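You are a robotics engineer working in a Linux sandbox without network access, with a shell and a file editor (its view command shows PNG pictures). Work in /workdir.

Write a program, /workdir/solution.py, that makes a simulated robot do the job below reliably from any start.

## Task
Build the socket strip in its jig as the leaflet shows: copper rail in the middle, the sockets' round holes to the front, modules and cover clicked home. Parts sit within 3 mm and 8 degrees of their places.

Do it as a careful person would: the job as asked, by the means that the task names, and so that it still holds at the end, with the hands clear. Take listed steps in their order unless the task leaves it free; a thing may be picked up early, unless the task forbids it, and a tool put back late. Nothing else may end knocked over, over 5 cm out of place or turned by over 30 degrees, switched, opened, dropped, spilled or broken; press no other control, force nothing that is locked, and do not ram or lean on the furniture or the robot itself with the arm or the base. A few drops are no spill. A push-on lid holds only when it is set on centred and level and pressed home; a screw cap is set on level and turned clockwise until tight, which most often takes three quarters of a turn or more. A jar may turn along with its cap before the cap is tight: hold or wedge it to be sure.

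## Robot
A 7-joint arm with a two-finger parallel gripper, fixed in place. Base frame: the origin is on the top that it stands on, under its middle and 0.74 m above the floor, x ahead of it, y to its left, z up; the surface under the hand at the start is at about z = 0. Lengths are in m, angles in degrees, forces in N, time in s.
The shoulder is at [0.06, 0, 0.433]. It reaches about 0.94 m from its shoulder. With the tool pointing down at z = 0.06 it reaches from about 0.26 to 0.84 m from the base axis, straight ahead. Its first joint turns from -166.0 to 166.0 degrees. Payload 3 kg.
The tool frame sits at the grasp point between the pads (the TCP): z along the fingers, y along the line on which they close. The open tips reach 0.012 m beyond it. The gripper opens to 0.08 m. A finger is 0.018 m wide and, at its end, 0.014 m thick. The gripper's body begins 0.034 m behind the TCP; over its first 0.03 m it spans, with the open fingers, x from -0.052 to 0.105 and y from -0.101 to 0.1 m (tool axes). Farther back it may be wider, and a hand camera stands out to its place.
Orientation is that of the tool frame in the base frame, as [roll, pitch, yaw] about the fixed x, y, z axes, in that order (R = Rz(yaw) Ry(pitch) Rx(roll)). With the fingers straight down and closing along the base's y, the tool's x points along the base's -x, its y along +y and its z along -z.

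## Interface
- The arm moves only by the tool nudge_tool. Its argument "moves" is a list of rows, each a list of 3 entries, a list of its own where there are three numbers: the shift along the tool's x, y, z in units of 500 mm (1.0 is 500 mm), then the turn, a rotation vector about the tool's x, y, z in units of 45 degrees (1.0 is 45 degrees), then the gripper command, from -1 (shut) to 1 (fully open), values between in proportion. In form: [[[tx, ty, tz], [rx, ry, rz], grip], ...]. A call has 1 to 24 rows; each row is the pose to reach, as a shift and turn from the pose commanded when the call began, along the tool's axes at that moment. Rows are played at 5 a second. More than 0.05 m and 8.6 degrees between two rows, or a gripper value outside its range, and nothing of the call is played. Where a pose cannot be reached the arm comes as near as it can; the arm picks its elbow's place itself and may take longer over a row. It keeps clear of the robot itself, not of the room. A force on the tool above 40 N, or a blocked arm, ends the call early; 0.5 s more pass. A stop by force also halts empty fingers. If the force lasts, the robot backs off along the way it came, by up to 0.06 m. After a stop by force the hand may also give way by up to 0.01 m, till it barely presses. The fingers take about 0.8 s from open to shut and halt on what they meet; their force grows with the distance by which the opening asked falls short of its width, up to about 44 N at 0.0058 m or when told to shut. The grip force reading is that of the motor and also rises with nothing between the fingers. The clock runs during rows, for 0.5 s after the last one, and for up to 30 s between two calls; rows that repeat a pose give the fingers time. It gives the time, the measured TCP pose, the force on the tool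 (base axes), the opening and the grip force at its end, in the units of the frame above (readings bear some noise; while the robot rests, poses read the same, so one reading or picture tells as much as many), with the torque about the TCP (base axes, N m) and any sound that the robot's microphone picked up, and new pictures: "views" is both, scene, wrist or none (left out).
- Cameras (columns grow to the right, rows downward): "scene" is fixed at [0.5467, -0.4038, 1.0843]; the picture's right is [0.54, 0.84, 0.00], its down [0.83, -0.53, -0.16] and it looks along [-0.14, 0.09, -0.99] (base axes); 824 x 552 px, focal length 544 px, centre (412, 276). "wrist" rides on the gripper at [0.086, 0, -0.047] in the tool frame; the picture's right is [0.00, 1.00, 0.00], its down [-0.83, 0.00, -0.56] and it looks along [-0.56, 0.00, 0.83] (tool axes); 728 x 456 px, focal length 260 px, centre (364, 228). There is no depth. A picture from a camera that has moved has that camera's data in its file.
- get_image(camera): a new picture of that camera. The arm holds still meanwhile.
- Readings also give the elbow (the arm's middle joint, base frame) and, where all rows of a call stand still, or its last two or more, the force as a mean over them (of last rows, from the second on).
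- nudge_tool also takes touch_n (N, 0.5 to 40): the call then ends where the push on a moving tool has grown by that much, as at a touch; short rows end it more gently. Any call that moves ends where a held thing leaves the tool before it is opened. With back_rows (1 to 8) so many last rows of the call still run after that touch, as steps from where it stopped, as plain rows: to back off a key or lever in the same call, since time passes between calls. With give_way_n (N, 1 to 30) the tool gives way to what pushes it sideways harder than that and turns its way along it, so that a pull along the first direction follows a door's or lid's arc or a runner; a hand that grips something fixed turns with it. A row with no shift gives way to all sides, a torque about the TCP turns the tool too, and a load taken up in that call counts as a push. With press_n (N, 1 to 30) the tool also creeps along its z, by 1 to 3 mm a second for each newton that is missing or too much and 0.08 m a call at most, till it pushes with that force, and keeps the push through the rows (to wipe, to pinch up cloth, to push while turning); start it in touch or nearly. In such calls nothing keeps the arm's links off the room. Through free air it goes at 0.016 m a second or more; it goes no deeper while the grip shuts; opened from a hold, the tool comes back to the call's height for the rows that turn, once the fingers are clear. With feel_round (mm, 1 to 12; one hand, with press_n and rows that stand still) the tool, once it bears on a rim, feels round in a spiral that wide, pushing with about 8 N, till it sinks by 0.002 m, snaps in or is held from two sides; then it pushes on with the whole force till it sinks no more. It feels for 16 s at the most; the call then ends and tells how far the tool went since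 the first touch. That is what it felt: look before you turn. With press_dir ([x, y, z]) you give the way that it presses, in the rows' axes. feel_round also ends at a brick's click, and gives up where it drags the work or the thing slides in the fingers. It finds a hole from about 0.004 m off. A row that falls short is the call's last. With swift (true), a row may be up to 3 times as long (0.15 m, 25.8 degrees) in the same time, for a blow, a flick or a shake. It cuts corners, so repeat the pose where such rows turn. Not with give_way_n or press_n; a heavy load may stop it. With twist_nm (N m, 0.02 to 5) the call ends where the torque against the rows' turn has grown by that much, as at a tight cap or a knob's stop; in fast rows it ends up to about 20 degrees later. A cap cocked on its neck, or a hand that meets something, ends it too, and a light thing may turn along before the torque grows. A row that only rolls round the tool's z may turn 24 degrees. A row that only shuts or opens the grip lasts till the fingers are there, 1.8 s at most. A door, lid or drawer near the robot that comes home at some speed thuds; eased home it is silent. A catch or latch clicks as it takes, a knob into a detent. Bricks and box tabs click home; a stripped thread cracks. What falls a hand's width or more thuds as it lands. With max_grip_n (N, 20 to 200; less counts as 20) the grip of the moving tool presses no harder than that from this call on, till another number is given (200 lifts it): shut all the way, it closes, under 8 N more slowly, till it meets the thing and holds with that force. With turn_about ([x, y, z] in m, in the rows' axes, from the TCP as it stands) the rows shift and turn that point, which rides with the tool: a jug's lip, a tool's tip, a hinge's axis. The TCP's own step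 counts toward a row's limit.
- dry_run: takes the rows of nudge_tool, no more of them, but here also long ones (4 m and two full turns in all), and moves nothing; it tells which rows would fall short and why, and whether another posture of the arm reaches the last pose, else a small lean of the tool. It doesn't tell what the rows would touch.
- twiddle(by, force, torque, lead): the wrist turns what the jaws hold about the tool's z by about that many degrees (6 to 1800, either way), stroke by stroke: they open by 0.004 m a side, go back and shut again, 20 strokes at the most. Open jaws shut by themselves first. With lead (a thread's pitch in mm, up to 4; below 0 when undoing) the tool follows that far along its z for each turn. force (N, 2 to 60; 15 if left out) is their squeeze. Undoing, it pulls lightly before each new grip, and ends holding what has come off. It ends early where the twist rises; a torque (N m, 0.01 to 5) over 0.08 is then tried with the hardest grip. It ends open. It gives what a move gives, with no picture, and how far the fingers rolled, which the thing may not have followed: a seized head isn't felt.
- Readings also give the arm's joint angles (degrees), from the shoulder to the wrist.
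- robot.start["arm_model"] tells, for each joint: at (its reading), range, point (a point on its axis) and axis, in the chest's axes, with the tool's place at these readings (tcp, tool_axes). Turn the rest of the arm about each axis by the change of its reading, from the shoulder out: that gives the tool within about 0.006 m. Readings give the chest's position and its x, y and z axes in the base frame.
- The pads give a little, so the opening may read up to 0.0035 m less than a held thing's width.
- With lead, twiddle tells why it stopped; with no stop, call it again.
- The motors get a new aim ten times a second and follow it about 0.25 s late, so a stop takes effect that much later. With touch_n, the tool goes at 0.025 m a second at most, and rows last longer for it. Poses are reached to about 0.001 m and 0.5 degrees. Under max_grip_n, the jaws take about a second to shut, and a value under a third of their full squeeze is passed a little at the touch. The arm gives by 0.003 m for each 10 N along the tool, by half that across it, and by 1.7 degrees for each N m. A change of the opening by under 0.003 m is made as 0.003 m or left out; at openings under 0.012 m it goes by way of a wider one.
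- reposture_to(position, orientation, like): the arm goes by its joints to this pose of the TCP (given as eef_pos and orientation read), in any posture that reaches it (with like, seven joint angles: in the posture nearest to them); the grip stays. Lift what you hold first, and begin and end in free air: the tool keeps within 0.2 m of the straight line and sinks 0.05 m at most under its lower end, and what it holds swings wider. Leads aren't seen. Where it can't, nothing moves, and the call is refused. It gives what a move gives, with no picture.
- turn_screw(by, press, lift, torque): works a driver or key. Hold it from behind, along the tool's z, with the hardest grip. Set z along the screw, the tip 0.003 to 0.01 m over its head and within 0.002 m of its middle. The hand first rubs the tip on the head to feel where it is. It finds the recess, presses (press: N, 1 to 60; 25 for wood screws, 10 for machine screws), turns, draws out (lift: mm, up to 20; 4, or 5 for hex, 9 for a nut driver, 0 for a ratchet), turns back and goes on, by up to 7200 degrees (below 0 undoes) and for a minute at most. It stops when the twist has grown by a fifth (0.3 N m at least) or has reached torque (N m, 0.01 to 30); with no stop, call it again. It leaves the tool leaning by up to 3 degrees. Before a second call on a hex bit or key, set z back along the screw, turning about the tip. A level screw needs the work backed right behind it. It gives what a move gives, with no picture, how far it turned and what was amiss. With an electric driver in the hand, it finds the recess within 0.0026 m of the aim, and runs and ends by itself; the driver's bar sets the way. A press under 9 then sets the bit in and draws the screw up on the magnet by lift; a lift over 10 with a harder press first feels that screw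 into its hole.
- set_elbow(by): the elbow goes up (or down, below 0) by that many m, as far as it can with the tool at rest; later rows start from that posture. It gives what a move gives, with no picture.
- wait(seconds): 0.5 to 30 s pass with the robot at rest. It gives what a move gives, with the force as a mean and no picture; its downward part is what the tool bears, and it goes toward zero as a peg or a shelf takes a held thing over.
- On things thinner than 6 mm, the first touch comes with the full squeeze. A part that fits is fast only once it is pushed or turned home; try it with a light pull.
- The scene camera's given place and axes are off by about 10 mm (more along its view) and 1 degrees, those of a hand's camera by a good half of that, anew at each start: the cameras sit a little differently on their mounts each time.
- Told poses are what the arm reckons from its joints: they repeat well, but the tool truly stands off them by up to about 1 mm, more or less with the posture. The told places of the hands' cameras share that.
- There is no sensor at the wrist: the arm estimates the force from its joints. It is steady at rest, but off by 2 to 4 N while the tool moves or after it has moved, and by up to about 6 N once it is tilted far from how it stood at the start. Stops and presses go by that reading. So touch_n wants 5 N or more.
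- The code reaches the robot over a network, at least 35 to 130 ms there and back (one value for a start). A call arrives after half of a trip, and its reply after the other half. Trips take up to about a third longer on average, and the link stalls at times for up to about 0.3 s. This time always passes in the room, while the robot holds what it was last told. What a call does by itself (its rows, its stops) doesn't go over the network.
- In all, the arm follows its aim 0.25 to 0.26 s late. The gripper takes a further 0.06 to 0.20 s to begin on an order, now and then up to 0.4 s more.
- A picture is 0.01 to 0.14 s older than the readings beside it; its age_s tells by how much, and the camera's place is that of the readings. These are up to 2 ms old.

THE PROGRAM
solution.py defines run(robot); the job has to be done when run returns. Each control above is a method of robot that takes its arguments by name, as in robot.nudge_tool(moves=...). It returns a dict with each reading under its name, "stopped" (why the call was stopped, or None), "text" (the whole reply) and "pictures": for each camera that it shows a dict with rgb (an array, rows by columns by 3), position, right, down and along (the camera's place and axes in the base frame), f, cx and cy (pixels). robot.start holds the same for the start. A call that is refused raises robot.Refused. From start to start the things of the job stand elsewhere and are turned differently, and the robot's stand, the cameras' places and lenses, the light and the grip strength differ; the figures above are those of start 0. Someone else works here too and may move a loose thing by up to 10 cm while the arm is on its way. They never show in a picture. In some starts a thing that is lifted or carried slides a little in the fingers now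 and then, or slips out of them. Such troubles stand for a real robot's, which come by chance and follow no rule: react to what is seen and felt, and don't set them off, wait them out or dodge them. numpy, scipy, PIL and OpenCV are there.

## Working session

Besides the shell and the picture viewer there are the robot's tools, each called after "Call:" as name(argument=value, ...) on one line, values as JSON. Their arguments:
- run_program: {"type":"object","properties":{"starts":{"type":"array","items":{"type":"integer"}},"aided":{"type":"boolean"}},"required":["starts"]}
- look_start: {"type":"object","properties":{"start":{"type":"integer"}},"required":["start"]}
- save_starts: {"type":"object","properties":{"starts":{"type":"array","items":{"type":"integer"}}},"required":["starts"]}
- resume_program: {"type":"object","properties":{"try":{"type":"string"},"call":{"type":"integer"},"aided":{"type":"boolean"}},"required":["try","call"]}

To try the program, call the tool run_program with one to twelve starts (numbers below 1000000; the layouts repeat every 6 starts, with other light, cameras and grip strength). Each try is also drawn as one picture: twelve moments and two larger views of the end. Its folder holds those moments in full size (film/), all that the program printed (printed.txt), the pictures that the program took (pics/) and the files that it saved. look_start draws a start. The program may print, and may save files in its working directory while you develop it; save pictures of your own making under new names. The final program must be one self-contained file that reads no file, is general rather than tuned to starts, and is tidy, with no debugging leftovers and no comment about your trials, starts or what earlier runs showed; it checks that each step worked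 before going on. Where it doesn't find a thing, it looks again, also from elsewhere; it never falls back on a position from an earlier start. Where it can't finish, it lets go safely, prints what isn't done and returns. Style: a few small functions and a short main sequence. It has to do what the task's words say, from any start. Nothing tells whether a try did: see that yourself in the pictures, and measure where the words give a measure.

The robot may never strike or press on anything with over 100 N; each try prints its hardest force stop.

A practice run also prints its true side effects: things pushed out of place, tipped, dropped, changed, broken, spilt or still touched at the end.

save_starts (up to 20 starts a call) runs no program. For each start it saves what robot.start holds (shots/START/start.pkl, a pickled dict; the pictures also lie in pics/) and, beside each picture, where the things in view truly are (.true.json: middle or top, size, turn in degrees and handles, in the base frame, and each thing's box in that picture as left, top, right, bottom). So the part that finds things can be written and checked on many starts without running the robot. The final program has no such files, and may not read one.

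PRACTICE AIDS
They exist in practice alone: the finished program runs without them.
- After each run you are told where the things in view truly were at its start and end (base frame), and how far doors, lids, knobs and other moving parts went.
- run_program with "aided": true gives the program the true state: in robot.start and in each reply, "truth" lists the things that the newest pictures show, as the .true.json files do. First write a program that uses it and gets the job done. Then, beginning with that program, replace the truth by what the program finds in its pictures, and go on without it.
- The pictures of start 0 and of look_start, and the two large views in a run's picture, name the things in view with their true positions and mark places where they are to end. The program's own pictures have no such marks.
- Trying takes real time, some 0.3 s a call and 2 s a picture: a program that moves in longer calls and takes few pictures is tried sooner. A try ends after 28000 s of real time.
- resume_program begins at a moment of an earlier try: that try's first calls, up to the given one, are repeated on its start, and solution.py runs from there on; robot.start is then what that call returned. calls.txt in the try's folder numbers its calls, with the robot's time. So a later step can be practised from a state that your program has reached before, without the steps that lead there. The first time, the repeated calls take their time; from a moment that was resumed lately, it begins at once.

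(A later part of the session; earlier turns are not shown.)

```bash
cd /workdir; cat src/a_geo.py src/b_model.py src/b_parts.py
```

```text
"""Builds the socket strip in its jig, in the leaflet's order.

Everything is found by fitting edge models of the kit to pictures of the wrist camera, which is first calibrated
on the jig. Each part is measured again just before it is gripped and once more in the hand, is pushed home until
it snaps, and is checked in its seat. Parts that have been moved or have slipped out are looked for anew.
Poses are 4 x 4 matrices, in m; angles are in degrees.
"""
import contextlib
import copy
import functools
import heapq
import itertools

import cv2
import numpy as np
from scipy.optimize import least_squares
from scipy.spatial.transform import Rotation

MM = 0.001


# ---------------------------------------------------------------- poses

def shift(x=0.0, y=0.0, z=0.0):
    pose = np.eye(4)
    pose[:3, 3] = x, y, z
    return pose


def turn(x=0.0, y=0.0, z=0.0):
    """The pose of a rotation vector, in degrees."""
    pose = np.eye(4)
    pose[:3, :3] = cv2.Rodrigues(np.radians([x, y, z]))[0]
    return pose


def turn_of(pose):
    return Rotation.from_matrix(pose[:3, :3]).as_rotvec(degrees=True)


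def yaw_of(pose):
    return np.degrees(np.arctan2(pose[1, 0], pose[0, 0]))


def inverse(pose):
    return np.linalg.inv(pose)


def apply(pose, points):
    return np.asarray(points) @ pose[:3, :3].T + pose[:3, 3]


def unit(vectors):
    return vectors / (np.linalg.norm(vectors, axis=-1, keepdims=True) + 1e-12)


DOWN = turn(x=180)


# ---------------------------------------------------------------- shapes, in mm

def box(x0, x1, y0, y1, z0, z1):
    return np.sort([[x0, y0, z0], [x1, y1, z1]], axis=0).astype(float)


def block(length, width, z0, z1, x=0.0, y=0.0):
    return box(x - length / 2, x + length / 2, y - width / 2, y + width / 2, z0, z1)


def outline(length, width, z, x=0.0, y=0.0, bright=0):
    """The four edges of a level rectangle. bright: 1 if it is lighter than its
    surroundings, -1 if darker, 0 if that depends on the light."""
    corners = [(x + a * length / 2, y + b * width / 2, z) for a, b in ((-1, -1), (1, -1), (1, 1), (-1, 1))]
    return [(corners[i - 1], corners[i], bright) for i in range(4)]


def ring(radius, z, x=0.0, y=0.0, bright=0):
    angles = np.linspace(0, 2 * np.pi, 13)
    corners = np.c_[x + radius * np.cos(angles), y + radius * np.sin(angles), np.full(13, z)]
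    return [(a, b, bright) for a, b in zip(corners, corners[1:])]


def wires(solid, floor=True):
    """The edges of a box; those of its floor can be left out."""
    (x, y, _), (length, width, _) = solid.mean(axis=0), solid[1] - solid[0]
    top, bottom = (outline(length, width, z, x, y) for z in solid[::-1, 2])
    return top + [(a[0], b[0], 0) for a, b in zip(top, bottom)] + (bottom if floor else [])


def corners_of(solid):
    return np.array(list(itertools.product(*solid.T)))


def hidden(points, eye, solids, pose):
    """Which points lie behind one of the boxes as seen from the eye."""
    start = apply(inverse(pose), points)[:, None]
    ray = apply(inverse(pose), eye) - start + 1e-12
    near, far = np.sort([(solids[:, 0] + 0.3 * MM - start) / ray, (solids[:, 1] - 0.3 * MM - start) / ray], axis=0)
    return (np.maximum(near.max(axis=2), 0) < np.minimum(far.min(axis=2), 1)).any(axis=1)


class Shape:
    """Boxes that fill space and hide things, and points along the edges that a camera sees.
    A line on a round surface comes with that surface's normal: it is an edge only when seen from the side."""

    def __init__(self, solids, edges):
        self.solids = np.array(solids) * MM
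        self.bounds = np.array([self.solids[:, 0].min(axis=0), self.solids[:, 1].max(axis=0)])
        rows = []
        for start, end, bright, *normal in edges:
            run = np.subtract(end, start)
            count = int(np.clip(np.linalg.norm(run) / 2, 1, 40))
            rows += [np.r_[(start + run * (i + 0.5) / count) * MM, unit(run), normal or [0, 0, 0], bright]
                     for i in range(count)]
        self.points, self.tangents, self.normals, bright = np.split(np.array(rows), [3, 6, 9], axis=1)
        self.bright = bright[:, 0]

    def shows(self, eye, pose):
        """Which edge points show from the eye."""
        eye = apply(inverse(pose), eye)
        sideways = np.abs((unit(eye - self.points) * self.normals).sum(axis=1)) < 0.26
        return sideways & ~hidden(self.points, eye, self.solids, np.eye(4))

    def squashed(self, width):
        """The shape of a soft thing that is squeezed to a width."""
        shape, scale = copy.copy(self), [1, width / np.ptp(self.bounds[:, 1]), 1]
        shape.points, shape.solids = self.points * scale, self.solids * scale
        return shape

    def lowest(self, pose):
        return min(apply(pose, corners_of(solid))[:, 2].min() for solid in self.solids)

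    def resting(self, pose):
        """A pose, raised or lowered until the shape's lowest corner is on the table."""
        return shift(z=-self.lowest(pose)) @ pose


def gap(solids, pose, others):
    """A lower bound on the distance from some boxes to other (boxes, pose); below 0 where they overlap."""
    least = np.inf
    for boxes, frame in others:
        relative = inverse(pose) @ frame
        theirs = relative[:3, :3].T
        axes = unit(np.vstack([np.eye(3), theirs, np.cross(np.eye(3)[:, None], theirs).reshape(9, 3) + 1e-6])).T
        apart = np.abs((apply(relative, boxes.mean(axis=1)) - solids.mean(axis=1)[:, None]) @ axes)
        extents = (np.ptp(solids, axis=1) @ np.abs(axes))[:, None] + np.ptp(boxes, axis=1) @ np.abs(theirs @ axes)
        least = min(least, (apart - extents / 2).max(axis=2).min())
    return least


# ---------------------------------------------------------------- the kit, in mm; each origin is under the middle

SIDES = (-1, 1)
RAILS, FLAT = ("copper", "brass"), "flat rail"
BAYS = (-35.5, 10.5, 56.5, 102.5)  # the sockets' places along the shell
CLIPS = (-93.4, -69, -23, 23, 69, 93.4)  # the clips' places along a rail
POCKETS = {  # place along the shell, length and width
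    "boot": (-153, 18, 22), "switch": (-126.5, 22, 30), "breaker": (-99.5, 20, 28),
    "surge": (-76.5, 14, 38), "charger": (147.5, 23, 38),
}


def jig_shape():
    """The origin is on top of the plate. Each guide is chamfered towards the shell."""
    guides = [(block(40, 10.2, 0, 4, 135 * a, 34.8 * b), block(40, 8.4, 4, 7, 135 * a, 35.7 * b))
              for a in SIDES for b in SIDES]
    guides += [(block(10.2, 14.2, 0, 4, 173.8, 19.8 * b), block(8.4, 14.2, 4, 7, 174.7, 19.8 * b)) for b in SIDES]
    stop = block(10.2, 54, 0, 4, -173.8), block(8.4, 54, 4, 7, -174.7)
    edges = outline(398.5, 93, 0)
    for foot, top in guides + [stop]:
        edges += wires(foot)[8:] + wires(top)[:4]
    bolts = [block(8, 8, 0, 3, 189.5 * a, 38 * b) for a in SIDES for b in SIDES]
    return Shape([*stop, block(398.5, 93, -8, 0), *itertools.chain(*guides), *bolts], edges)


def shell_shape():
    solids = [block(336, 58, 0, 3), block(17, 22, 0, 4, 176.5)]
    edges = outline(335.7, 58, 7.8) + outline(17, 22.2, 4, 176.5)[1:] + outline(328, 46.5, 12.3, bright=-1)[1::2]
    edges += outline(328, 44, 7.8, bright=-1)[::2]
    for side in SIDES:
        solids += [box(-168, 168, 23.3 * side, 29 * side, 0, 8), box(-165, 165, 23.3 * side, 26 * side, 0, 13),
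                   block(4, 58, 0, 8, 166 * side)]
        for x in (-62, 129):
            solids += [block(5.2, 7.2, 0, 11, x, 7.5 * side)]
            edges += outline(5.2, 7.2, 11, x, 7.5 * side, 1)[::2] + outline(5.2, 9.9, 9.5, x, 7.5 * side, 1)[1::2]
        for x in np.arange(-58.5, 126, 46):
            edges += outline(3.3, 4, 11.9, x, 21.5 * side, 1)[::2]
    for x, length, width in POCKETS.values():
        edges += outline(length + 4.75, width + 4.75, 10, x, 0, 1) + outline(length + 0.55, width + 0.55, 9, x, 0, -1)
        solids += [wall for side in SIDES for wall in (block(length + 4, 2, 0, 9, x, side * (width / 2 + 1.3)),
                                                       block(2, width + 4, 0, 9, x + side * (length / 2 + 1.3)))]
    return Shape(solids, edges)


def cover_shape():
    body = block(335, 57.4, 0, 30)
    windows = [(-126.5, 15, 23.8), (-99.5, 11, 11), (-76.5, 6.3, 6.3), (147.5, 19.4, 32.4)]
    windows += [(x, 38.4, 38.2) for x in BAYS]
    return Shape([body], wires(body) + [e for x, *size in windows for e in outline(*size, 31, x, 0, -1)])


def rail_shape():
    edges = outline(195, 1.2, 13)[1::2] + outline(195, 4.4, 0.6)[1::2]
    for x, side in itertools.product(CLIPS, SIDES):
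        corners = [(x + dx, 2.2 * side, z) for dx, z in ((-4, 1), (-4, 12.6), (4, 12.6), (4, 1))]
        edges += [(a, b, 0) for a, b in zip(corners, corners[1:])]
    return Shape([block(195, 1.2, 0, 13)], edges)


def flat_rail_shape():
    """A rail on its side, its foot towards +y."""
    edges = [((-97.5, 6.5, z), (97.5, 6.5, z), 0) for z in (0, 4.4)]
    edges += [((a + 4, y, z), (b - 4, y, z), 0) for a, b in zip(CLIPS, CLIPS[1:])
              for y, z in ((-6.15, 2.8), (5.3, 4.4))]
    for x in CLIPS:
        corners = [(x + dx, y, 4.4) for dx, y in ((-4, 5.3), (-4, -6.65), (4, -6.65), (4, 5.3))]
        edges += [(a, b, 0) for a, b in zip(corners, corners[1:])]
    return Shape([block(195, 12.4, 0, 2.8)], edges)


def rack_shape():
    bars = [box(57 * a, 67 * a, y0, y1, 6, 12) for a in SIDES for y0, y1 in ((-27, -3), (3, 27), (-39, -33), (33, 39))]
    return Shape([*bars, block(180, 84, 0, 6)], outline(179.7, 83.7, 5.8) + [e for bar in bars for e in wires(bar)])


def module_shape(length, width, height, cap, marks):
    body = block(length, width, 0, height)
    return Shape([body, cap], wires(body) + marks)


def boot_shape():
    normals = [np.array([0, np.cos(angle), np.sin(angle)]) for angle in np.linspace(0, 2 * np.pi, 13)]
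    mouth = [(-35, 0, 16.5) + 4.6 * normal for normal in normals]
    tail = [((-9, 0, 16.5) + 7.3 * normal, end, 0, *normal) for normal, end in zip(normals[1:], mouth[1:])]
    rim = [(a, b, 0) for a, b in zip(mouth, mouth[1:])]
    return module_shape(17.5, 21.3, 27.6, box(-34, -9, -3.5, 3.5, 13, 20), tail + rim)


SHAPES = {
    "jig": jig_shape(), "rack": rack_shape(), "shell": shell_shape(), "cover": cover_shape(),
    "copper": rail_shape(), "brass": rail_shape(), FLAT: flat_rail_shape(),
    "leaflet": Shape([box(-210, 210, 0, 100, -6, 0), box(-210, 210, 100, 300, -6, 0)], outline(420, 300, 0, 0, 150, 1)),
    "socket": module_shape(43.7, 45.6, 31.5, block(35.7, 35.7, 31, 35.6),
                           outline(35.7, 35.6, 35.6) + ring(2.75, 35.8, 0, -7.85, -1)
                           + outline(2.1, 7.9, 35.8, -6.3, 4.5, -1) + outline(2.1, 7.9, 35.8, 6.3, 4.5, -1)),
    "charger": module_shape(22.6, 37.3, 31.7, block(17.7, 30, 31, 35.5),
                            outline(17.7, 30, 35.6)
                            + outline(12.3, 5, 35.7, 0, -8, -1) + outline(12.3, 5, 35.7, 0, 8, -1)),
    "surge": module_shape(13.7, 37.5, 30.7, block(4, 4, 30, 35), ring(2.55, 34.8, bright=1)),
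    "switch": module_shape(21.4, 29.3, 31.5, block(14.5, 23.3, 31, 38.2),
                           outline(14.5, 23.3, 38.2) + outline(14.5, 23.3, 31.7)),
    "breaker": module_shape(19.8, 27.7, 30.8, block(8.5, 8.5, 30, 38.5),
                            ring(5, 38.3, bright=-1) + ring(5, 30.8, bright=-1)),
    "boot": boot_shape(),
}
RESTS = {  # how things stand whose origin isn't on the table
    "jig": shift(z=8 * MM), "leaflet": shift(z=5.3 * MM) @ turn(x=60), **dict.fromkeys(RAILS, shift(z=6 * MM)),
}
GREY, BLACK, RED = (0, 180, 0, 0.25, 0.6, 9), (0, 180, 0, 0.5, 0, 0.65), (0, 13, 0.5, 1, 0.3, 9)
PAINTS = {  # hue and its tolerance, least and most saturation, least and most brightness against the picture's median
    "rack": BLACK, "shell": GREY, "cover": GREY, "leaflet": GREY, "boot": BLACK,
    "socket": (216, 22, 0.35, 1, 0.2, 9), "charger": (23, 10, 0.55, 1, 0.3, 9), "breaker": (46, 12, 0.58, 1, 0.3, 9),
    "surge": (125, 22, 0.38, 1, 0.2, 9), "switch": RED, "jig": RED,
    "copper": (15, 15, 0.45, 1, 0.3, 9), "brass": (46, 12, 0.5, 1, 0.3, 9),
}
MODULES = ("socket", *POCKETS)
WITH_BUTTON = ("switch", "breaker")
LIES = [np.eye(4), turn(y=90), turn(x=90), turn(x=-90), turn(y=-90)]  # upright, or on a side
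TUMBLES = [*LIES[:4], turn(x=180), turn(y=-27)]  # also upside down, or propped up at one end
TWO_WAY = ("rack", "charger", "surge", "switch", "breaker", *RAILS)  # the same after half a turn
TWINS = {  # other poses in which a thing looks nearly the same
    "socket": [turn(z=yaw) for yaw in (90, 180, 270)], **dict.fromkeys(("shell", "cover", "boot", FLAT), [turn(z=180)]),
}
STAND = MM * np.array([  # what the arm itself stands on
    block(230, 160, 0, 67), block(160, 230, 0, 67), box(-198, 148, -132, 216, 67, 103),
    box(-55, 102, -112, 0, 103, 150), box(-45, 102, -95, 0, 150, 215), box(-15, 132, -72, 72, 103, 520),
])
GRIP_HEIGHTS = {"shell": 14, "copper": 20.5, "brass": 20.5, "socket": 30, "charger": 28, "surge": 28, "switch": 28,
                "breaker": 28, "boot": 26, "cover": 28, FLAT: 12.6}
STEPS = [  # the leaflet's order, with each part's place in the shell (the shell's own is in the jig)
    ("shell", 0, 0, 0), ("copper", 33.5, 0, 4), ("brass", 33.5, 15, 4), ("brass", 33.5, -15, 4),
    *[("socket", x, 0, 4) for x in BAYS],
    *[(kind, POCKETS[kind][0], 0, 4) for kind in ("charger", "surge", "switch", "breaker", "boot")], ("cover", 0, 0, 8),
]
```

```bash
cd /workdir; cat src/c_view.py src/d_search.py
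```

```text
# ---------------------------------------------------------------- pictures and pose fitting

CAMERA = shift(0.086, 0, -0.047) @ turn(y=-34.23) @ turn(z=90)  # in the tool's frame
OPPONENT = np.float32([[1 / 3, 1 / 3, 1 / 3], [0.8, -0.8, 0], [0.4, 0.4, -0.8]])


def nudged(pose, change):
    """A pose changed along and about its own axes (mm and degrees)."""
    return pose @ shift(*change[:3] * MM) @ turn(*change[3:])


def fingers(opening, tips=13):
    """The boxes that the two fingers fill, in the tool's frame."""
    gape = opening / 2 / MM
    sections = (10, 0, 15, -9, tips), (12, 1, 22, -22, -9), (13, 1, 30, -60, -22)
    return MM * np.array([box(-half, half, side * (gape + inner), side * (gape + outer), z0, z1)
                          for side in SIDES for half, inner, outer, z0, z1 in sections])


class View:
    """A picture of the wrist camera. mount is the correction of the camera's told pose."""

    def __init__(self, picture, opening, mount):
        self.rgb = picture["rgb"].astype(np.float32)
        self.colour = cv2.GaussianBlur(self.rgb @ OPPONENT.T, (0, 0), 0.6)
        self.focal, self.centre = picture["f"], np.array([picture["cx"], picture["cy"]]) - 0.5
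        self.told = shift(*picture["position"])
        axes = np.transpose([picture[axis] for axis in ("right", "down", "along")])
        self.told[:3, :3] = Rotation.from_matrix(axes).as_matrix()
        self.tool = self.told @ inverse(CAMERA)
        self.opening, self.mount = opening, mount

    @property
    def camera(self):
        return nudged(self.told, self.mount)

    def project(self, points):
        local = apply(inverse(self.camera), points)
        return local[..., :2] / np.maximum(local[..., 2:], 1e-3) * self.focal + self.centre

    def on_level(self, pixels, z):
        """The points at height z that these pixels show."""
        camera, flat = self.camera, (np.asarray(pixels) - self.centre) / self.focal
        rays = flat @ camera[:3, :2].T + camera[:3, 2]
        return camera[:3, 3] + rays * (z - camera[2, 3]) / np.minimum(rays[..., 2:], -1e-3)

    def sees(self, points, things=(), margin=4):
        """Which points are in the picture, and not behind the fingers or one of the things."""
        pixels = self.project(points)
        seen = ((pixels > margin) & (pixels < 2 * self.centre - margin)).all(axis=1)
        for solids, pose in [(fingers(self.opening), self.tool), *things]:
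            if seen.any():
                seen[seen] = ~hidden(points[seen], self.camera[:3, 3], solids, pose)
        return seen

    def edges(self, points, tangents, bright, reach):
        """Looks for an edge within reach pixels of each point. Gives the edges' places,
        their normals, and weights from 0 to 1 that grow with the contrast."""
        pixels = self.project(points)
        along = unit(self.project(points + tangents * 1e-4) - pixels)
        normals = along[:, ::-1] * [1, -1]
        steps = np.arange(-reach - 1, reach + 1.25, 0.5)
        line = pixels[:, None] + normals[:, None] * steps[:, None]
        profile = sum(cv2.remap(self.colour, np.float32(line + along[:, None] * side), None, cv2.INTER_CUBIC,
                                borderMode=cv2.BORDER_REPLICATE) for side in (-1.2, 0, 1.2)) / 3
        slope = profile[:, 2:] - profile[:, :-2]
        strength = np.linalg.norm(slope, axis=2)
        strength = np.where(bright[:, None] * slope[..., 0] < 0, 0, strength)
        before, middle, after = strength[:, :-2], strength[:, 1:-1], strength[:, 2:]
        peaks = (middle >= before) & (middle > after)
        best = np.argmax(peaks * np.sqrt(middle) / (1 + (steps[2:-2] / reach) ** 2), axis=1)
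        before, middle, after, peak = (a[np.arange(len(best)), best] for a in (before, middle, after, peaks))
        offset = steps[2:-2][best] + 0.25 * peak * (before - after) / np.minimum(before + after - 2 * middle, -1e-6)
        return pixels + normals * offset[:, None], normals, peak * middle ** 2 / (middle ** 2 + 6 ** 2)


def edge_matches(shape, pose, views, things, reach):
    """For each view that shows a shape: the view, the points that it shows, and the edges found near them."""
    points, tangents, matches = apply(pose, shape.points), shape.tangents @ pose[:3, :3].T, []
    for view in views:
        seen = view.sees(points, things) & shape.shows(view.camera[:3, 3], pose)
        if seen.any():
            edges = view.edges(points[seen], tangents[seen], shape.bright[seen], reach)
            matches.append((view, shape.points[seen], *edges))
    return matches


def robust_step(misses, change, spread, contrast, reach):
    """A least squares step that discounts far misses and keeps the whole change within its expected spread."""
    base, step = misses(change), np.zeros(len(spread))
    slopes = np.array([(misses(change + probe) - base) / 0.01 for probe in np.eye(len(spread)) * 0.01]).T
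    for scale in (reach, reach / 2, reach / 3, reach / 3):
        weights = contrast / (1 + ((base + slopes @ step) / scale) ** 2) / reach ** 2
        step = -np.linalg.solve(slopes.T * weights @ slopes + np.diag(spread ** -2),
                                slopes.T * weights @ base + change / spread ** 2)
    return step


def fit(shape, pose, views, freedom, things=(), reaches=(6, 4, 2.5, 1.5, 1.5), axes=None, calibrate=False):
    """Moves a shape's edges onto those in the views. freedom is the expected error of the pose (3 x mm,
    3 x degrees) in the given axes; things are the (boxes, pose) that may hide it. With calibrate, the
    camera's mount is corrected too. Gives the pose and the share of its edges that were found."""
    spread = np.r_[freedom, [8, 8, 8, 1, 1, 1] if calibrate else []] + 1e-6
    change, mount, frame = np.zeros(len(spread)), views[0].mount.copy(), shift(*pose[:3, 3])
    frame[:3, :3] = np.eye(3) if axes is None else axes[:3, :3]
    local = inverse(frame) @ pose

    def misses(change):
        if calibrate:
            views[0].mount[:] = mount + change[6:]
        moved = nudged(frame, change[:6]) @ local
        return np.concatenate([((view.project(apply(moved, points)) - places) * normals).sum(axis=1)
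                               for view, points, places, normals, _ in matches])

    for reach in reaches:
        matches = edge_matches(shape, nudged(frame, change[:6]) @ local, views, things, reach)
        if sum(len(match[1]) for match in matches) < 12:
            return pose, 0.0
        contrast = np.concatenate([match[4] for match in matches])
        change = change + robust_step(misses, change, spread, contrast, reach)
        share = np.mean(contrast * np.exp(-misses(change) ** 2))
    return nudged(frame, change[:6]) @ local, share


# ---------------------------------------------------------------- finding things

ON_TABLE, ANYHOW = (8, 8, 0, 0, 0, 4), (8, 8, 4, 2, 2, 4)  # freedoms for fit


def blurred(image, sigma):
    return cv2.GaussianBlur(np.float32(image), (0, 0), sigma)


def tint(rgb):
    """A colour apart from its brightness."""
    level = np.log(rgb + 5)
    return level - level.mean(axis=-1, keepdims=True)


def painted(view, kind):
    """Which pixels have the colour of a kind of thing."""
    hue, tolerance, palest, richest, darkest, lightest = PAINTS[kind]
    hues, saturations, values = cv2.split(cv2.cvtColor(blurred(view.rgb, 0.7), cv2.COLOR_RGB2HSV))
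    values /= np.median(values)
    return ((np.abs((hues - hue + 180) % 360 - 180) <= tolerance) & (saturations >= palest) & (saturations <= richest)
            & (values >= darkest) & (values <= lightest))


def grain(view, sigma, things, level):
    """Strength and direction of the edges round each pixel, as the square of a complex number.
    The edges of the fingers and of known things that stand above a level are left out."""
    across, down = (cv2.Sobel(view.colour, cv2.CV_32F, *axis, scale=1 / 8) for axis in ((1, 0), (0, 1)))
    field = ((down - 1j * across) ** 2).sum(axis=2) / ((across ** 2 + down ** 2).sum(axis=2) + 4 ** 2)
    coarse = np.mgrid[2:field.shape[1]:4, 2:field.shape[0]:4].T
    free = view.sees(view.on_level(coarse.reshape(-1, 2), level + MM), things, margin=0).reshape(coarse.shape[:2])
    field *= cv2.erode(cv2.resize(np.float32(free), field.shape[::-1]), np.ones((3, 3)))
    return np.pad(blurred(field.real, sigma) + 1j * blurred(field.imag, sigma), 1)


def agreement(view, field, points, tangents):
    """How well each row of edge points follows the edges in a picture."""
    pixels = view.project(points)
    along = (view.project(points + tangents * MM) - pixels) @ [1, -1j]
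    columns, rows = np.clip(pixels + 1.5, 0, np.array(field.shape[::-1]) - 1).astype(int).transpose(2, 0, 1)
    return (field[rows, columns] * np.exp(2j * np.angle(along))).real.mean(axis=1)


def distinct(pairs, spots, distance, count):
    """The first few pairs of a spot's and a yaw's number that aren't near an earlier one, or its half turn."""
    kept = []
    while len(pairs) and len(kept) < count:
        spot, yaw = pairs[0]
        kept.append((spot, yaw))
        apart = np.linalg.norm(spots[pairs[:, 0]] - spots[spot], axis=1) > distance
        pairs = pairs[apart | ((pairs[:, 1] - yaw + 3) % 36 > 6)]
    return kept


def slid_to_end(view, pose):
    """A held rail's pose, slid along it to where its colour ends against the grey shell."""
    side = np.sign(apply(inverse(pose), view.camera[:3, 3])[0])
    places = np.arange(65, 135, 0.1)
    places = places[view.sees(apply(pose, np.outer(places, [side * MM, 0, 0])), margin=1)]
    line = np.outer(places, [side * MM, 0, 0])
    foot = np.array([view.project(apply(pose @ shift(y=y * MM), line)) for y in (-1, 0, 1)])
    red, _, blue = cv2.remap(blurred(view.rgb, 0.8), np.float32(foot), None, cv2.INTER_CUBIC).mean(axis=0).T
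    warmth = np.log((red + 10) / (blue + 10))
    rough = places[np.argmax(np.cumsum(np.clip(warmth - np.median(warmth[-30:]) - 0.2, -0.15, 0.15)))]
    end = places[np.argmin(np.gradient(red - blue) * (np.abs(places - rough) < 1))]
    return pose @ shift((end - 97.5) * side * MM)


class Thing:
    """form is the thing's kind, except for a rail that lies on its side."""

    def __init__(self, kind, pose):
        self.kind, self.form, self.pose = kind, kind, pose
        self.in_hand = self.origin = None
        self.seated = self.lost = self.hunted = False

    @property
    def shape(self):
        return SHAPES[self.form]


class Scene:
    """The things that have been found, the colour of the table under them, and the share
    of a thing's edges that has to be seen in this light for it to count as found."""

    def __init__(self):
        self.things, self.vacant, self.bench, self.enough = [], [], None, 0.4

    def all(self, kind):
        return [thing for thing in self.things if thing.kind == kind]

    def solids(self, *left_out):
        """The (boxes, pose) of everything whose place is known."""
        return [(STAND, np.eye(4))] + [(thing.shape.solids, thing.pose) for thing in self.things
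                                       if thing not in left_out and not thing.lost]

    def spots(self, view, thing, anchor, pitch, radius):
        """Places near a thing's last one that have its colour, with table round about."""
        breadth = np.ptp(thing.shape.solids[0], axis=0)[:2].min() * view.focal / (view.camera[2, 3] - anchor[2])
        bare = np.zeros(view.rgb.shape[:2], bool)
        if self.bench is not None:
            bare = np.linalg.norm(tint(blurred(view.rgb, 1)) - self.bench, axis=2) < 0.08
        likely = blurred(painted(view, thing.kind) & ~bare, max(0.3 * breadth, pitch / 2))[::pitch, ::pitch] > 0.15
        if self.bench is not None and not thing.lost:
            likely &= blurred(bare[::pitch, ::pitch], max(breadth, 10) / pitch) > 0.1
        spots = view.on_level(np.argwhere(likely)[:, ::-1] * pitch, anchor[2])
        spots = spots[np.linalg.norm((spots - thing.pose[:3, 3])[:, :2], axis=1) < radius]
        return spots[view.sees(spots, self.solids(thing))]

    def guesses(self, view, thing, rest, radius):
        """The poses, lying in one way on the table, that agree best with a picture."""
        shape, body = thing.shape, thing.shape.solids[0]
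        anchor = apply(rest, np.r_[body.mean(axis=0)[:2], body[1, 2]])
        pitch = int(max(2, np.linalg.norm(np.ptp(shape.bounds, axis=0)) * view.focal / view.camera[2, 3] / 45))
        spots = self.spots(view, thing, anchor, pitch, radius)
        if not len(spots):
            return []
        shown = shape.shows([0, 0, 1], rest)
        swing = 45 if thing.kind == "leaflet" else 180
        turns = np.array([turn(z=yaw_of(thing.pose) + yaw) @ shift(*-anchor) @ rest for yaw in range(-swing, swing, 5)])
        points = np.array([apply(pose, shape.points[shown]) for pose in turns])
        tangents = shape.tangents[shown] @ turns[:, :3, :3].transpose(0, 2, 1)
        field = grain(view, 0.7 * pitch, self.solids(thing), rest[2, 3])
        pairs = np.indices((len(spots), len(turns))).reshape(2, -1).T
        for samples, kept in ((16, 8000), (160, 2000)):
            some = np.linspace(0, shown.sum() - 1, samples).astype(int)
            scores = [agreement(view, field, spots[spot, None] + points[:, some][yaw], tangents[:, some][yaw])
                      for spot, yaw in (part.T for part in np.array_split(pairs, len(pairs) * samples // 10 ** 5 + 1))]
            pairs = pairs[np.argsort(-np.concatenate(scores))[:kept]]
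        apart = 0.3 * np.ptp(shape.bounds, axis=0)[:2].min()
        return [shift(*spots[spot]) @ turns[yaw] for spot, yaw in distinct(pairs, spots, apart, 4)]

    def shine(self, rail, pose, metal, views):
        """The share of a rail's length that shows a metal's colour where no other thing accounts for it."""
        spine = apply(pose, np.linspace([-0.09, 0, 0], [0.09, 0, 0]) + [0, 0, 0.85 * rail.shape.bounds[1, 2]])
        others = [(solids + np.outer(SIDES, [0, 2.5, 1]) * MM, frame) for solids, frame in self.solids(rail)]
        pixels = [view.project(spine[view.sees(spine, others)]).astype(int).T for view in views]
        coloured = sum(painted(view, metal)[rows, columns].sum() for view, (columns, rows) in zip(views, pixels))
        return coloured / max(1, sum(view.sees(spine).sum() for view in views))

    def plausible(self, thing, pose, views):
        """Whether a thing can lie at a pose; a lost rail mustn't be taken for one of the others."""
        if gap(thing.shape.solids, pose, self.solids(thing)) < -4 * MM:
            return False
        return not (thing.lost and thing.kind in RAILS) or self.shine(thing, pose, thing.kind, views) > 0.25

    def best_fit(self, thing, poses, views, freedom=ON_TABLE):
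        """Fits a thing from several poses, then from the winner's twins. Gives the best pose and its share.
        It counts against a pose if it is sunk into the table."""
        def best(starts):
            fits = [fit(thing.shape, start, views, freedom, self.solids(thing)) for start in starts]
            fits.sort(key=lambda result: result[1] + 30 * min(0, thing.shape.lowest(result[0])), reverse=True)
            return next((result for result in fits if self.plausible(thing, result[0], views)), (thing.pose, 0.0))

        pose, share = best(poses)
        if share > 0.25:
            pose, share = best([pose] + [pose @ twin for twin in TWINS.get(thing.form, ())])
        if thing.form in TWO_WAY and pose[:3, 0] @ thing.pose[:3, 0] < 0:
            pose = pose @ turn(z=180)
        return pose, share

    def evidence(self, thing, pose, views):
        """The mean share of a thing's edges in the views that show it. The arm's errors may shift each a little."""
        shares = [fit(thing.shape, pose, [view], (2, 2, 0, 0, 0, 0.5), self.solids(thing), (4, 2.5, 1.5, 1.5))[1]
                  for view in views]
        return sum(shares) / max(1, np.count_nonzero(shares))

    def find(self, thing, views, radius):
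        """Looks for a thing within a radius of its pose, and corrects the pose if it is found.
        Unless a match is clear, up to four views are searched for a better one."""
        results = []
        for view in views:
            guesses = self.guesses(view, thing, RESTS.get(thing.kind, np.eye(4)), radius)
            guesses = [fit(thing.shape, guess, [view], ON_TABLE)[0] for guess in guesses]
            pose, share = self.best_fit(thing, guesses + [thing.pose] * (thing in self.things), views)
            results.append((pose, share and self.evidence(thing, pose, views)))
            pose, share = max(results, key=lambda result: result[1])
            strict = thing.kind == "leaflet" or len(results) < min(4, len(views))
            if share > self.enough * (1.35 if strict else 1):
                thing.pose = pose
                return True
        return False

    def recover(self, thing, views):
        """Looks for a lost thing; it may have fallen onto others, and onto its side."""
        tumbles, levels = (TUMBLES, (0, 11)) if thing.kind in MODULES else (TUMBLES[:1], (0, 7, 13, 20))
        results = []
        for thing.form in (thing.kind, FLAT) if thing.kind in RAILS else (thing.kind,):
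            rests = [shift(z=level * MM) @ thing.shape.resting(tumble) for tumble in tumbles for level in levels]
            guesses = [guess for rest in rests for guess in self.guesses(views[0], thing, rest, 0.4)]
            results.append((*self.best_fit(thing, guesses, views, ANYHOW), thing.form))
        pose, share, thing.form = max(results, key=lambda result: result[1])
        if share > self.enough:
            thing.pose, thing.lost = pose, False
        return not thing.lost

    def learn_bench(self, view, jig):
        """Takes the table's colour from a band round the jig."""
        band = apply(jig.pose, Shape(jig.shape.solids, outline(440, 130, -8)).points)
        columns, rows = view.project(band[view.sees(band)]).astype(int).T
        self.bench = np.median(tint(view.rgb[rows, columns]), axis=0)
```

```bash
cd /workdir; cat src/e_plan.py src/f_arm.py
```

```text
# ---------------------------------------------------------------- reach and room

HAND = MM * np.array([box(-35, 35, -100, 100, -100, -37), box(-53, 107, -19, 19, -85, -34), block(92, 92, -250, -100)])
TABLE = (np.array([block(4000, 4000, -100, 0)]) * MM, np.eye(4))
HOVER = 45 * MM
EASY = 14  # the most strain at which the arm still works exactly
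EASES = (None, (12, 0), (12, 5))  # tilt and lift at which a part may be let go
TIPPED = shift(0, 5 * MM, -7.7 * MM)  # where a flat rail comes to stand when it tips off a ledge
DETOURS = (  # mm up and away from the leaflet
    (0, 0), (20, 0), (45, 0), (80, 0), (0, 60), (130, 0), (25, 120), (200, 0), (80, 160), (280, 0),
)


def raised(pose, height):
    return shift(z=height) @ pose


def backed(pose, distance=HOVER):
    return pose @ shift(z=-distance)


def levelled(pose):
    """The level pose on the table under a pose."""
    return shift(*pose[:2, 3]) @ turn(z=yaw_of(pose))


def station(frame, x, y, z, heading, pitch):
    """The tool's pose that puts the camera at a point of a frame."""
    pose = frame @ turn(z=heading) @ DOWN @ turn(y=pitch)
    pose[:3, 3] = apply(frame, [x, y, z]) - pose[:3, :3] @ CAMERA[:3, 3]
    return pose


class Chain:
    """The arm's joints, within ranges that keep its elbow up."""

    def __init__(self, start):
        model = start["arm_model"]
        self.zero, self.axes = np.array(model["at"]), unit(np.array(model["axis"]))
        self.points = np.add(model["point"], start["chest position"])
        self.tip = shift(*np.add(model["tcp"], start["chest position"]))
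        self.tip[:3, :3] = Rotation.from_matrix(np.transpose(model["tool_axes"])).as_matrix()
        self.low, self.high = (np.array(model["range"]) + [5, -5]).T
        self.low[2:5], self.high[2:5] = (-40, 38, -100), (40, 171, 100)

    def links(self, joints):
        steps = [shift(*point) @ turn(*axis * angle) @ shift(*-point)
                 for point, axis, angle in zip(self.points, self.axes, joints - self.zero)]
        return list(itertools.accumulate(steps, np.matmul))

    def tool(self, joints):
        return self.links(joints)[-1] @ self.tip

    def forearm(self, joints):
        """Boxes round the forearm and the wrist."""
        links = self.links(joints)
        elbow = apply(links[3], self.points[3])
        wrist, motor = apply(links[5], [self.points[5], self.points[5] + 80 * MM * self.axes[5]])
        centres = np.linspace([elbow, elbow], [wrist, motor], 5).reshape(-1, 3)
        return centres[:, None] + np.array([[-55], [55]]) * MM

    def solve(self, goal, seed=None):
        """The joints for a pose of the tool, or None."""
        if seed is None:
            bearing = np.degrees(np.arctan2(goal[1, 3], goal[0, 3] - self.points[0, 0]))
            seed = [bearing, 20, 0, 125, 0, 30, (bearing - yaw_of(goal) + 45) % 360 - 225]

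        def misses(joints):
            error = self.tool(joints) - goal
            return np.r_[error[:3, 3] / MM, error[:3, :3].ravel() * 200, 0.02 * joints[2:5:2]]

        seed = np.clip(seed, self.low + 1, self.high - 1)
        result = least_squares(misses, seed, bounds=(self.low, self.high), max_nfev=40)
        return result.x if np.abs(result.fun[:12]).max() < 0.5 else None


class Grasp:
    """A way to hold a part. pose is the tool's, in the part's frame, as the fingers shut; held is the
    same once the part is lifted, and release as it is let go at its seat."""

    def __init__(self, kind, heading, pitch, roll, offset, origin=None):
        body, twist = SHAPES[kind].solids[0], abs((heading + 45) % 90 - 45)
        origin = shift(z=GRIP_HEIGHTS[kind] * MM) if origin is None else origin
        level = origin @ turn(z=heading) @ shift(-offset * MM) @ DOWN @ turn(y=pitch)
        self.pose = level @ shift(z=10 * MM) @ turn(x=roll) @ shift(z=-10 * MM)
        self.heading = heading
        self.held = level if kind in RAILS else self.pose
        self.release = raised(self.held, 5.3 * MM * (kind in RAILS))
        self.width = 2 * np.abs(apply(inverse(level), corners_of(body))[:, 1]).max()
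        self.opening = min(self.width + (7 if kind == FLAT else 12.5) * MM, 80 * MM)
        self.cost = abs(pitch) / 2 + 2 * abs(roll) + 1.5 * twist + abs(offset) / 2 + (heading != 180)


@functools.cache
def seating_grasps(kind):
    """Grasps across a part, with the hand nearly upright. A rail is held off its middle, so
    that the camera sees its end, and it rolls into line with the pads as they shut."""
    rolls = (0, 5, -5, 10, -10, 14, -14, 18, -18, 22, -22) if kind in RAILS else (0,)
    offsets = (-28, -69) if kind in RAILS else (0, 30, -30, 60, -60) if kind in ("shell", "cover") else (0,)
    return [Grasp(kind, *way) for way in itertools.product((0, 180), (0, 8, -8, 15), rolls, offsets)]


@functools.cache
def edge_grasps(kind, skews=(0,)):
    """Grasps from any slant, with the tips some depth inside a module's nearest edge, and the hand skewed to it."""
    grasps, ways = [], itertools.product(range(0, 360, 90), range(-175, 180, 10), (6, 10, 15), skews, skews)
    for heading, pitch, depth, twist, roll in ways:
        half = np.ptp(SHAPES[kind].solids[0], axis=0)[[heading // 90 % 2, 2]] / 2 / MM
        back, core = turn(y=-pitch)[::2, 2], np.maximum(half - depth, 0)
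        x, z = np.clip(40 * back, -core, core) + 12 * back
        grasps.append(Grasp(kind, heading + twist, pitch, roll, -x, shift(z=(half[1] + z) * MM)))
        grasps[-1].cost = 140 - 5 * depth + abs(twist) + 2 * abs(roll)
    return grasps


@functools.cache
def flat_grasps():
    """Grasps for a rail that lies on its side."""
    ways = itertools.product((0, 180), [0], (0, 12, -12, 22, -22), (35, -35, 50, -50, 65, -65, 80, -80, 95, -95))
    return [Grasp(FLAT, *way) for way in ways]


@functools.cache
def fetching_grasps(kind, lie):
    """Grasps that are good enough to bring a module out of a tight place as it lies. None squeezes a button."""
    body, origins = SHAPES[kind].solids[0], [None]
    if lie:
        half = np.abs(LIES[lie][2, :3]) @ np.ptp(body, axis=0) / 2
        heights = np.unique(np.maximum(half - 3 * MM, np.array([13, 16, 19]) * MM - half))
        origins = [shift(*body.mean(axis=0)) @ inverse(LIES[lie]) @ shift(z=height) for height in heights]
    offsets = (0, np.ptp(body, axis=0).min() / MM / 3)
    ways = itertools.product(range(0, 360, 15), (0, -10, 15, 25, 35, 45, 55), (0, 10, -10, 20, -20), offsets, origins)
    grasps = [Grasp(kind, *way) for way in ways]
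    return [grasp for grasp in grasps if kind not in WITH_BUTTON or abs(grasp.pose[2, 1]) < 0.55]


def eased(shape, pose, grasp, tilt, lift):
    """Where to let a part go so that it ends at a pose: tilted to keep the hand more upright, and lifted."""
    axis = unit(np.cross((pose @ grasp.held)[:3, 2], [0, 0, -1])) @ pose[:3, :3]
    return raised(shape.resting(pose @ turn(*axis * tilt)), lift * MM)


class Planner:
    """Chooses grasps and routes that the arm can reach and that keep it clear of things."""

    def __init__(self, chain, scene):
        self.chain, self.scene, self.margin = chain, scene, 2.5 * MM

    def room(self, tool, opening, obstacles, approach=0.0):
        """The gap round the hand at a pose, and on the last stretch of its way there."""
        hand = np.concatenate([HAND, fingers(opening, tips=10)])
        hand[:, 0, 2] -= approach
        return gap(hand, tool, [TABLE, *obstacles])

    def arm_room(self, joints):
        """The gap between the forearm and the leaflet, the one thing that stands so high."""
        return gap(self.chain.forearm(joints), np.eye(4), [(leaflet.shape.solids, leaflet.pose)
                                                           for leaflet in self.scene.all("leaflet")])

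    def grasp_room(self, part, pose, hold, opening):
        return self.room(pose @ hold, opening, [*self.scene.solids(part), (part.shape.solids, pose)], HOVER)

    def strain(self, tool):
        """How awkward the arm stands at a pose and on the way in; infinite where it can't get there."""
        postures = []
        for pose in (tool, backed(tool)):
            postures.append(self.chain.solve(pose))
            if postures[-1] is None or self.arm_room(postures[-1]) < 0:
                return np.inf
        slack = np.minimum(postures - self.chain.low, self.chain.high - postures)
        return np.abs(postures)[:, 2:5:2].mean() / 3 + 2 * max(0, 8 - slack.min())

    def allows(self, part, pose, hold, opening, slack=0.0, strain=np.inf):
        return self.grasp_room(part, pose, hold, opening) > self.margin - slack and self.strain(pose @ hold) < strain

    def picks(self, part, pose, choice, worst=np.inf):
        """The grasps that can take a part lying at a pose, the best first."""
        rooms = [self.grasp_room(part, pose, grasp.pose, grasp.opening) for grasp in choice]
        queue = sorted((choice[i].cost - 6 * min(room / MM, 6), i, False)
                       for i, room in enumerate(rooms) if room > self.margin)
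        while queue:
            cost, i, solved = heapq.heappop(queue)
            if solved:
                yield choice[i]
            elif (strain := self.strain(pose @ choice[i].pose)) < worst:
                heapq.heappush(queue, (cost + strain, i, True))

    def vacancies(self, part, tumbles):
        """Free places on the table for a part that lies in one of these ways."""
        poses = [part.shape.resting(place @ turn(z=yaw) @ tumble)
                 for place in self.scene.vacant for yaw in (0, 90, -90, 180) for tumble in tumbles]
        return [pose for pose in poses if gap(part.shape.solids, pose, self.scene.solids(part)) > 8 * MM]

    def ledges(self, rail):
        """Places on the edge of the jig's plate, over which a flat rail tips upright."""
        spots = [(x, 48.5) for x in range(175, 100, -15)], [(0, 201.2), (15, 201.2), (30, 201.2)]
        poses = [self.scene.all("jig")[0].pose @ turn(z=yaw) @ shift(x * side * MM, y * MM)
                 for yaw in (0, 180, 90, 270) for x, y in spots[yaw % 180 > 0] for side in SIDES]
        landing = TIPPED @ shift(y=4 * MM)
        return [pose for pose in poses if gap(rail.shape.solids, pose @ landing, self.scene.solids(rail)) > 3 * MM]

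    def mover(self, part, grasps, targets, onward, eases=EASES):
        """Gives a function that plans to put a part down at one of the targets from which it can be taken onward."""
        useful = functools.cache(lambda i: onward(targets[i]))

        def plan(origin):
            for grasp in self.picks(part, origin, grasps):
                for ease, (i, target) in itertools.product(eases, enumerate(targets)):
                    release = eased(part.shape, target, grasp, *ease) if ease else target
                    if self.allows(part, release, grasp.held, grasp.opening, strain=EASY) and useful(i):
                        return grasp, (release, target)
            return None
        return plan

    def plan(self, part, origin, seat):
        """A grasp for a part lying at origin. If that grasp can't seat it, also a stopover: the poses in
        which the part is let go and comes to rest, to be taken anew. None where it can't be taken."""
        seats = functools.cache(lambda grasp: self.allows(part, seat, grasp.release, grasp.opening, strain=EASY))

        def direct(pose, worst=EASY):
            grasps = self.picks(part, pose, seating_grasps(part.kind), worst)
            return next(((grasp, None) for grasp in grasps if seats(grasp)), None)

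        if part.form == FLAT:
            tip = self.mover(part, flat_grasps(), self.ledges(part), lambda pose: direct(pose @ TIPPED), [None])
            return tip(origin) or self.mover(part, flat_grasps(), self.vacancies(part, LIES[:1]), direct)(origin)
        if part.kind in MODULES:
            return direct(origin) or self.first_move(part, origin, direct)
        return direct(origin) or direct(origin, np.inf)

    def first_move(self, part, origin, direct):
        """The first move of a module that can't go straight to its seat: stand it up, carry it out,
        roll it onto another side, or snatch it out of a corner by its edge."""
        stand, snatch = (self.mover(part, edge_grasps(part.kind, skews), self.vacancies(part, LIES[:1]), direct)
                         for skews in ((0,), (0, 15, -15, 30, -30)))
        carries = [self.mover(part, fetching_grasps(part.kind, i), self.vacancies(part, [lie]), stand if i else direct)
                   for i, lie in enumerate(LIES) if lie[2, :3] @ origin[2, :3] > 0.7]
        roll = self.mover(part, edge_grasps(part.kind), self.vacancies(part, LIES[1:4]), stand)
        moves = [*carries, snatch] if origin[2, 2] > 0.95 else [stand, *carries, roll]
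        return next(filter(None, (move(origin) for move in moves)), None)

    def slides(self, rail):
        """Free ways to slide a rail along, then aside, each as a list of motions; the shortest come first.
        None leads away from the arm's base, as the fingers would dig in."""
        others, level = self.scene.solids(rail), levelled(rail.pose)
        tight = min(gap(rail.shape.solids, raised(rail.pose, 1.5 * MM), others), 0) - 0.5 * MM
        outward = unit(level[:2, 3] - self.chain.points[0, :2]) @ level[:2, :2]
        slides = itertools.product((0, 30, -30, 55, -55, 80, -80, 120, -120, 170, -170),
                                   (0, 4, -4, 9, -9, 16, -16, 30, -30), (0, 3, -3, 6, -6))
        slides = [slide for slide in slides if any(slide[:2]) and (np.sign(slide[:2]) * outward).max() < 0.55]
        for x, y, yaw in sorted(slides, key=lambda slide: np.abs(slide) @ [1, 1, 4]):
            steps = [level @ shift(x * MM * along, y * MM * aside) @ turn(z=yaw * aside) @ inverse(level)
                     for along, aside in ((0, 0), (1 / 3, 0), (2 / 3, 0), (1, 0), (1, 0.5), (1, 1))]
            if all(gap(rail.shape.solids, raised(step @ rail.pose, 1.5 * MM), others) >= tight for step in steps):
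                yield steps

    def drag(self, rail, seat):
        """Poses of the shut fingers that drag a rail to where there is room to take it; or None."""
        others, level = self.scene.solids(rail), levelled(rail.pose)
        top = apply(rail.pose, corners_of(rail.shape.bounds))[:, 2].max()
        presses = [level @ shift(x * MM, y * MM, top + 14 * MM) @ turn(z=heading) @ DOWN
                   for x in (0, 40, -40) for y in (0, 6, -6, 11, -11) for heading in (90, 270, 180)]
        for steps in self.slides(rail):
            if self.plan(rail, steps[-1] @ raised(level, rail.pose[2, 3]), seat):
                for path in ([step @ press for step in steps] for press in presses):
                    free = all(self.room(raised(pose, -2 * MM), 0, others) > 0.5 * MM for pose in path)
                    if free and self.strain(path[0]) < EASY:
                        return path[0], path[3], path[5]
        return None

    def leeway(self, joints, opening, load, margin):
        """How much room there is to spare round the arm, and beyond a margin round the hand and its load."""
        tool, obstacles = self.chain.tool(joints), self.scene.solids(load)
        carried = gap(load.shape.solids, tool @ load.in_hand, obstacles) if load else np.inf
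        return min(self.arm_room(joints), self.room(tool, opening, obstacles) - margin, carried - margin)

    def clear(self, start, end, opening, load, margin, least=0.0):
        """Whether there is some least leeway all the way between two postures."""
        path = np.linspace(start, end, int(np.abs(end - start) @ [0.6, 0.6, 0.3, 0.4, 0.2, 0.2, 0.2]) + 2)
        return all(self.leeway(joints, opening, load, margin) >= least for joints in path)

    def route(self, start, goal, opening, load):
        """Postures that lead to a pose by the least detour up and away from the leaflet; None if there is no way."""
        end = self.chain.solve(goal)
        if end is None:
            return None
        away = sum(unit(leaflet.pose[:3, 2] * [1, 1, 0]) for leaflet in self.scene.all("leaflet")) + np.zeros(3)
        tight = min(0, self.leeway(start, opening, load, 2 * MM)), 0

        @functools.cache
        def aside(side, up, out):
            joints = (start, end)[side]
            if up + out == 0:
                return joints
            moved = self.chain.solve(shift(*away * out * MM) @ raised(self.chain.tool(joints), up * MM), joints)
            return moved if moved is not None and self.clear(joints, moved, opening, load, MM, tight[side]) else None

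        detours = sorted(itertools.product(DETOURS, DETOURS), key=np.sum)
        for margin, (leave, arrive) in itertools.product((14, 7, 3), detours):
            first, last = aside(0, *leave), aside(1, *arrive)
            if first is not None and last is not None and self.clear(first, last, opening, load, margin * MM):
                swing = np.linspace(first, last, int(abs(last - first)[0] / 45) + 2)[1:]
                return [first] * any(leave) + list(swing) + [end] * any(arrive)
        return None


# ---------------------------------------------------------------- the arm

class Mishap(Exception):
    """A step went wrong and can be tried again."""


class Arm:
    """Moves the tool. Its poses are those that go with the wrist camera's told place."""

    def __init__(self, robot):
        self.robot, self.reply, self.opening = robot, robot.start, robot.start["width"]
        self.chain, self.mount, self.bias = Chain(robot.start), np.zeros(6), np.zeros(3)
        self.aim, self.snapped, self.emptied = self.pose, False, False

    @property
    def pose(self):
        pose = shift(*self.bias + self.reply["eef_pos"])
        pose[:3, :3] = Rotation.from_euler("xyz", self.reply["orientation"], degrees=True).as_matrix()
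        return pose

    @property
    def joints(self):
        return np.array(self.reply["joint angles"])

    @property
    def width(self):
        return self.reply["width"]

    def note(self, reply):
        self.reply = reply
        self.snapped |= "snap" in str(reply.get("heard"))
        self.emptied |= "left the tool" in str(reply["stopped"])

    def move(self, goal, step=0.04, rest=0, **options):
        """Goes straight to a pose. Tells whether it got there without a stop."""
        change = inverse(self.aim) @ goal
        along, about = change[:3, 3], turn_of(change)
        count = min(22, 1 + int(max(np.linalg.norm(along) / step, np.linalg.norm(about) / 8)))
        grip = float(np.clip(self.opening / 0.04 - 1, -1, 1))
        shares = np.linspace(0, 1, count + 1)[1:]
        rows = [[list(along * share / 0.5), list(about * share / 45), grip] for share in shares]
        self.note(self.robot.nudge_tool(moves=rows + rows[-1:] * rest, **options))
        arrived = not self.reply["stopped"] and not any("reach" in key for key in self.reply)
        self.aim = goal if arrived else self.pose
        return arrived

    def settle(self, goal, **options):
        """Goes to a pose, then makes up for what the joints fall short by."""
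        arrived = self.move(goal, rest=1, **options)
        for _ in range(3):
            miss = (self.pose - goal)[:3, 3] * [1, 1, 0]
            if not arrived or np.linalg.norm(miss) < 0.5 * MM:
                break
            self.aim = shift(*0.7 * miss) @ goal
            arrived = self.move(goal, rest=1)
        return arrived

    def grip(self, opening):
        self.opening = opening
        self.move(self.aim, rest=2)

    def swing(self, joints):
        """Goes to a posture by the joints, else in short straight moves. Tells whether it got there."""
        goal = self.chain.tool(joints)
        angles = Rotation.from_matrix(goal[:3, :3]).as_euler("xyz", degrees=True)
        try:
            self.note(self.robot.reposture_to(position=list(goal[:3, 3]), orientation=list(angles), like=list(joints)))
        except self.robot.Refused:
            path = np.linspace(self.joints, joints, 2 + int(np.abs(joints - self.joints).max() / 15))[1:]
            return all(self.move(self.chain.tool(posture)) for posture in path)
        self.aim = self.pose
        return not self.reply["stopped"]

    def look(self):
        view = View(self.robot.get_image(camera="wrist")["pictures"]["wrist"], self.width, self.mount)
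        self.bias, self.aim = view.tool[:3, 3] - self.reply["eef_pos"], view.tool
        return view
```

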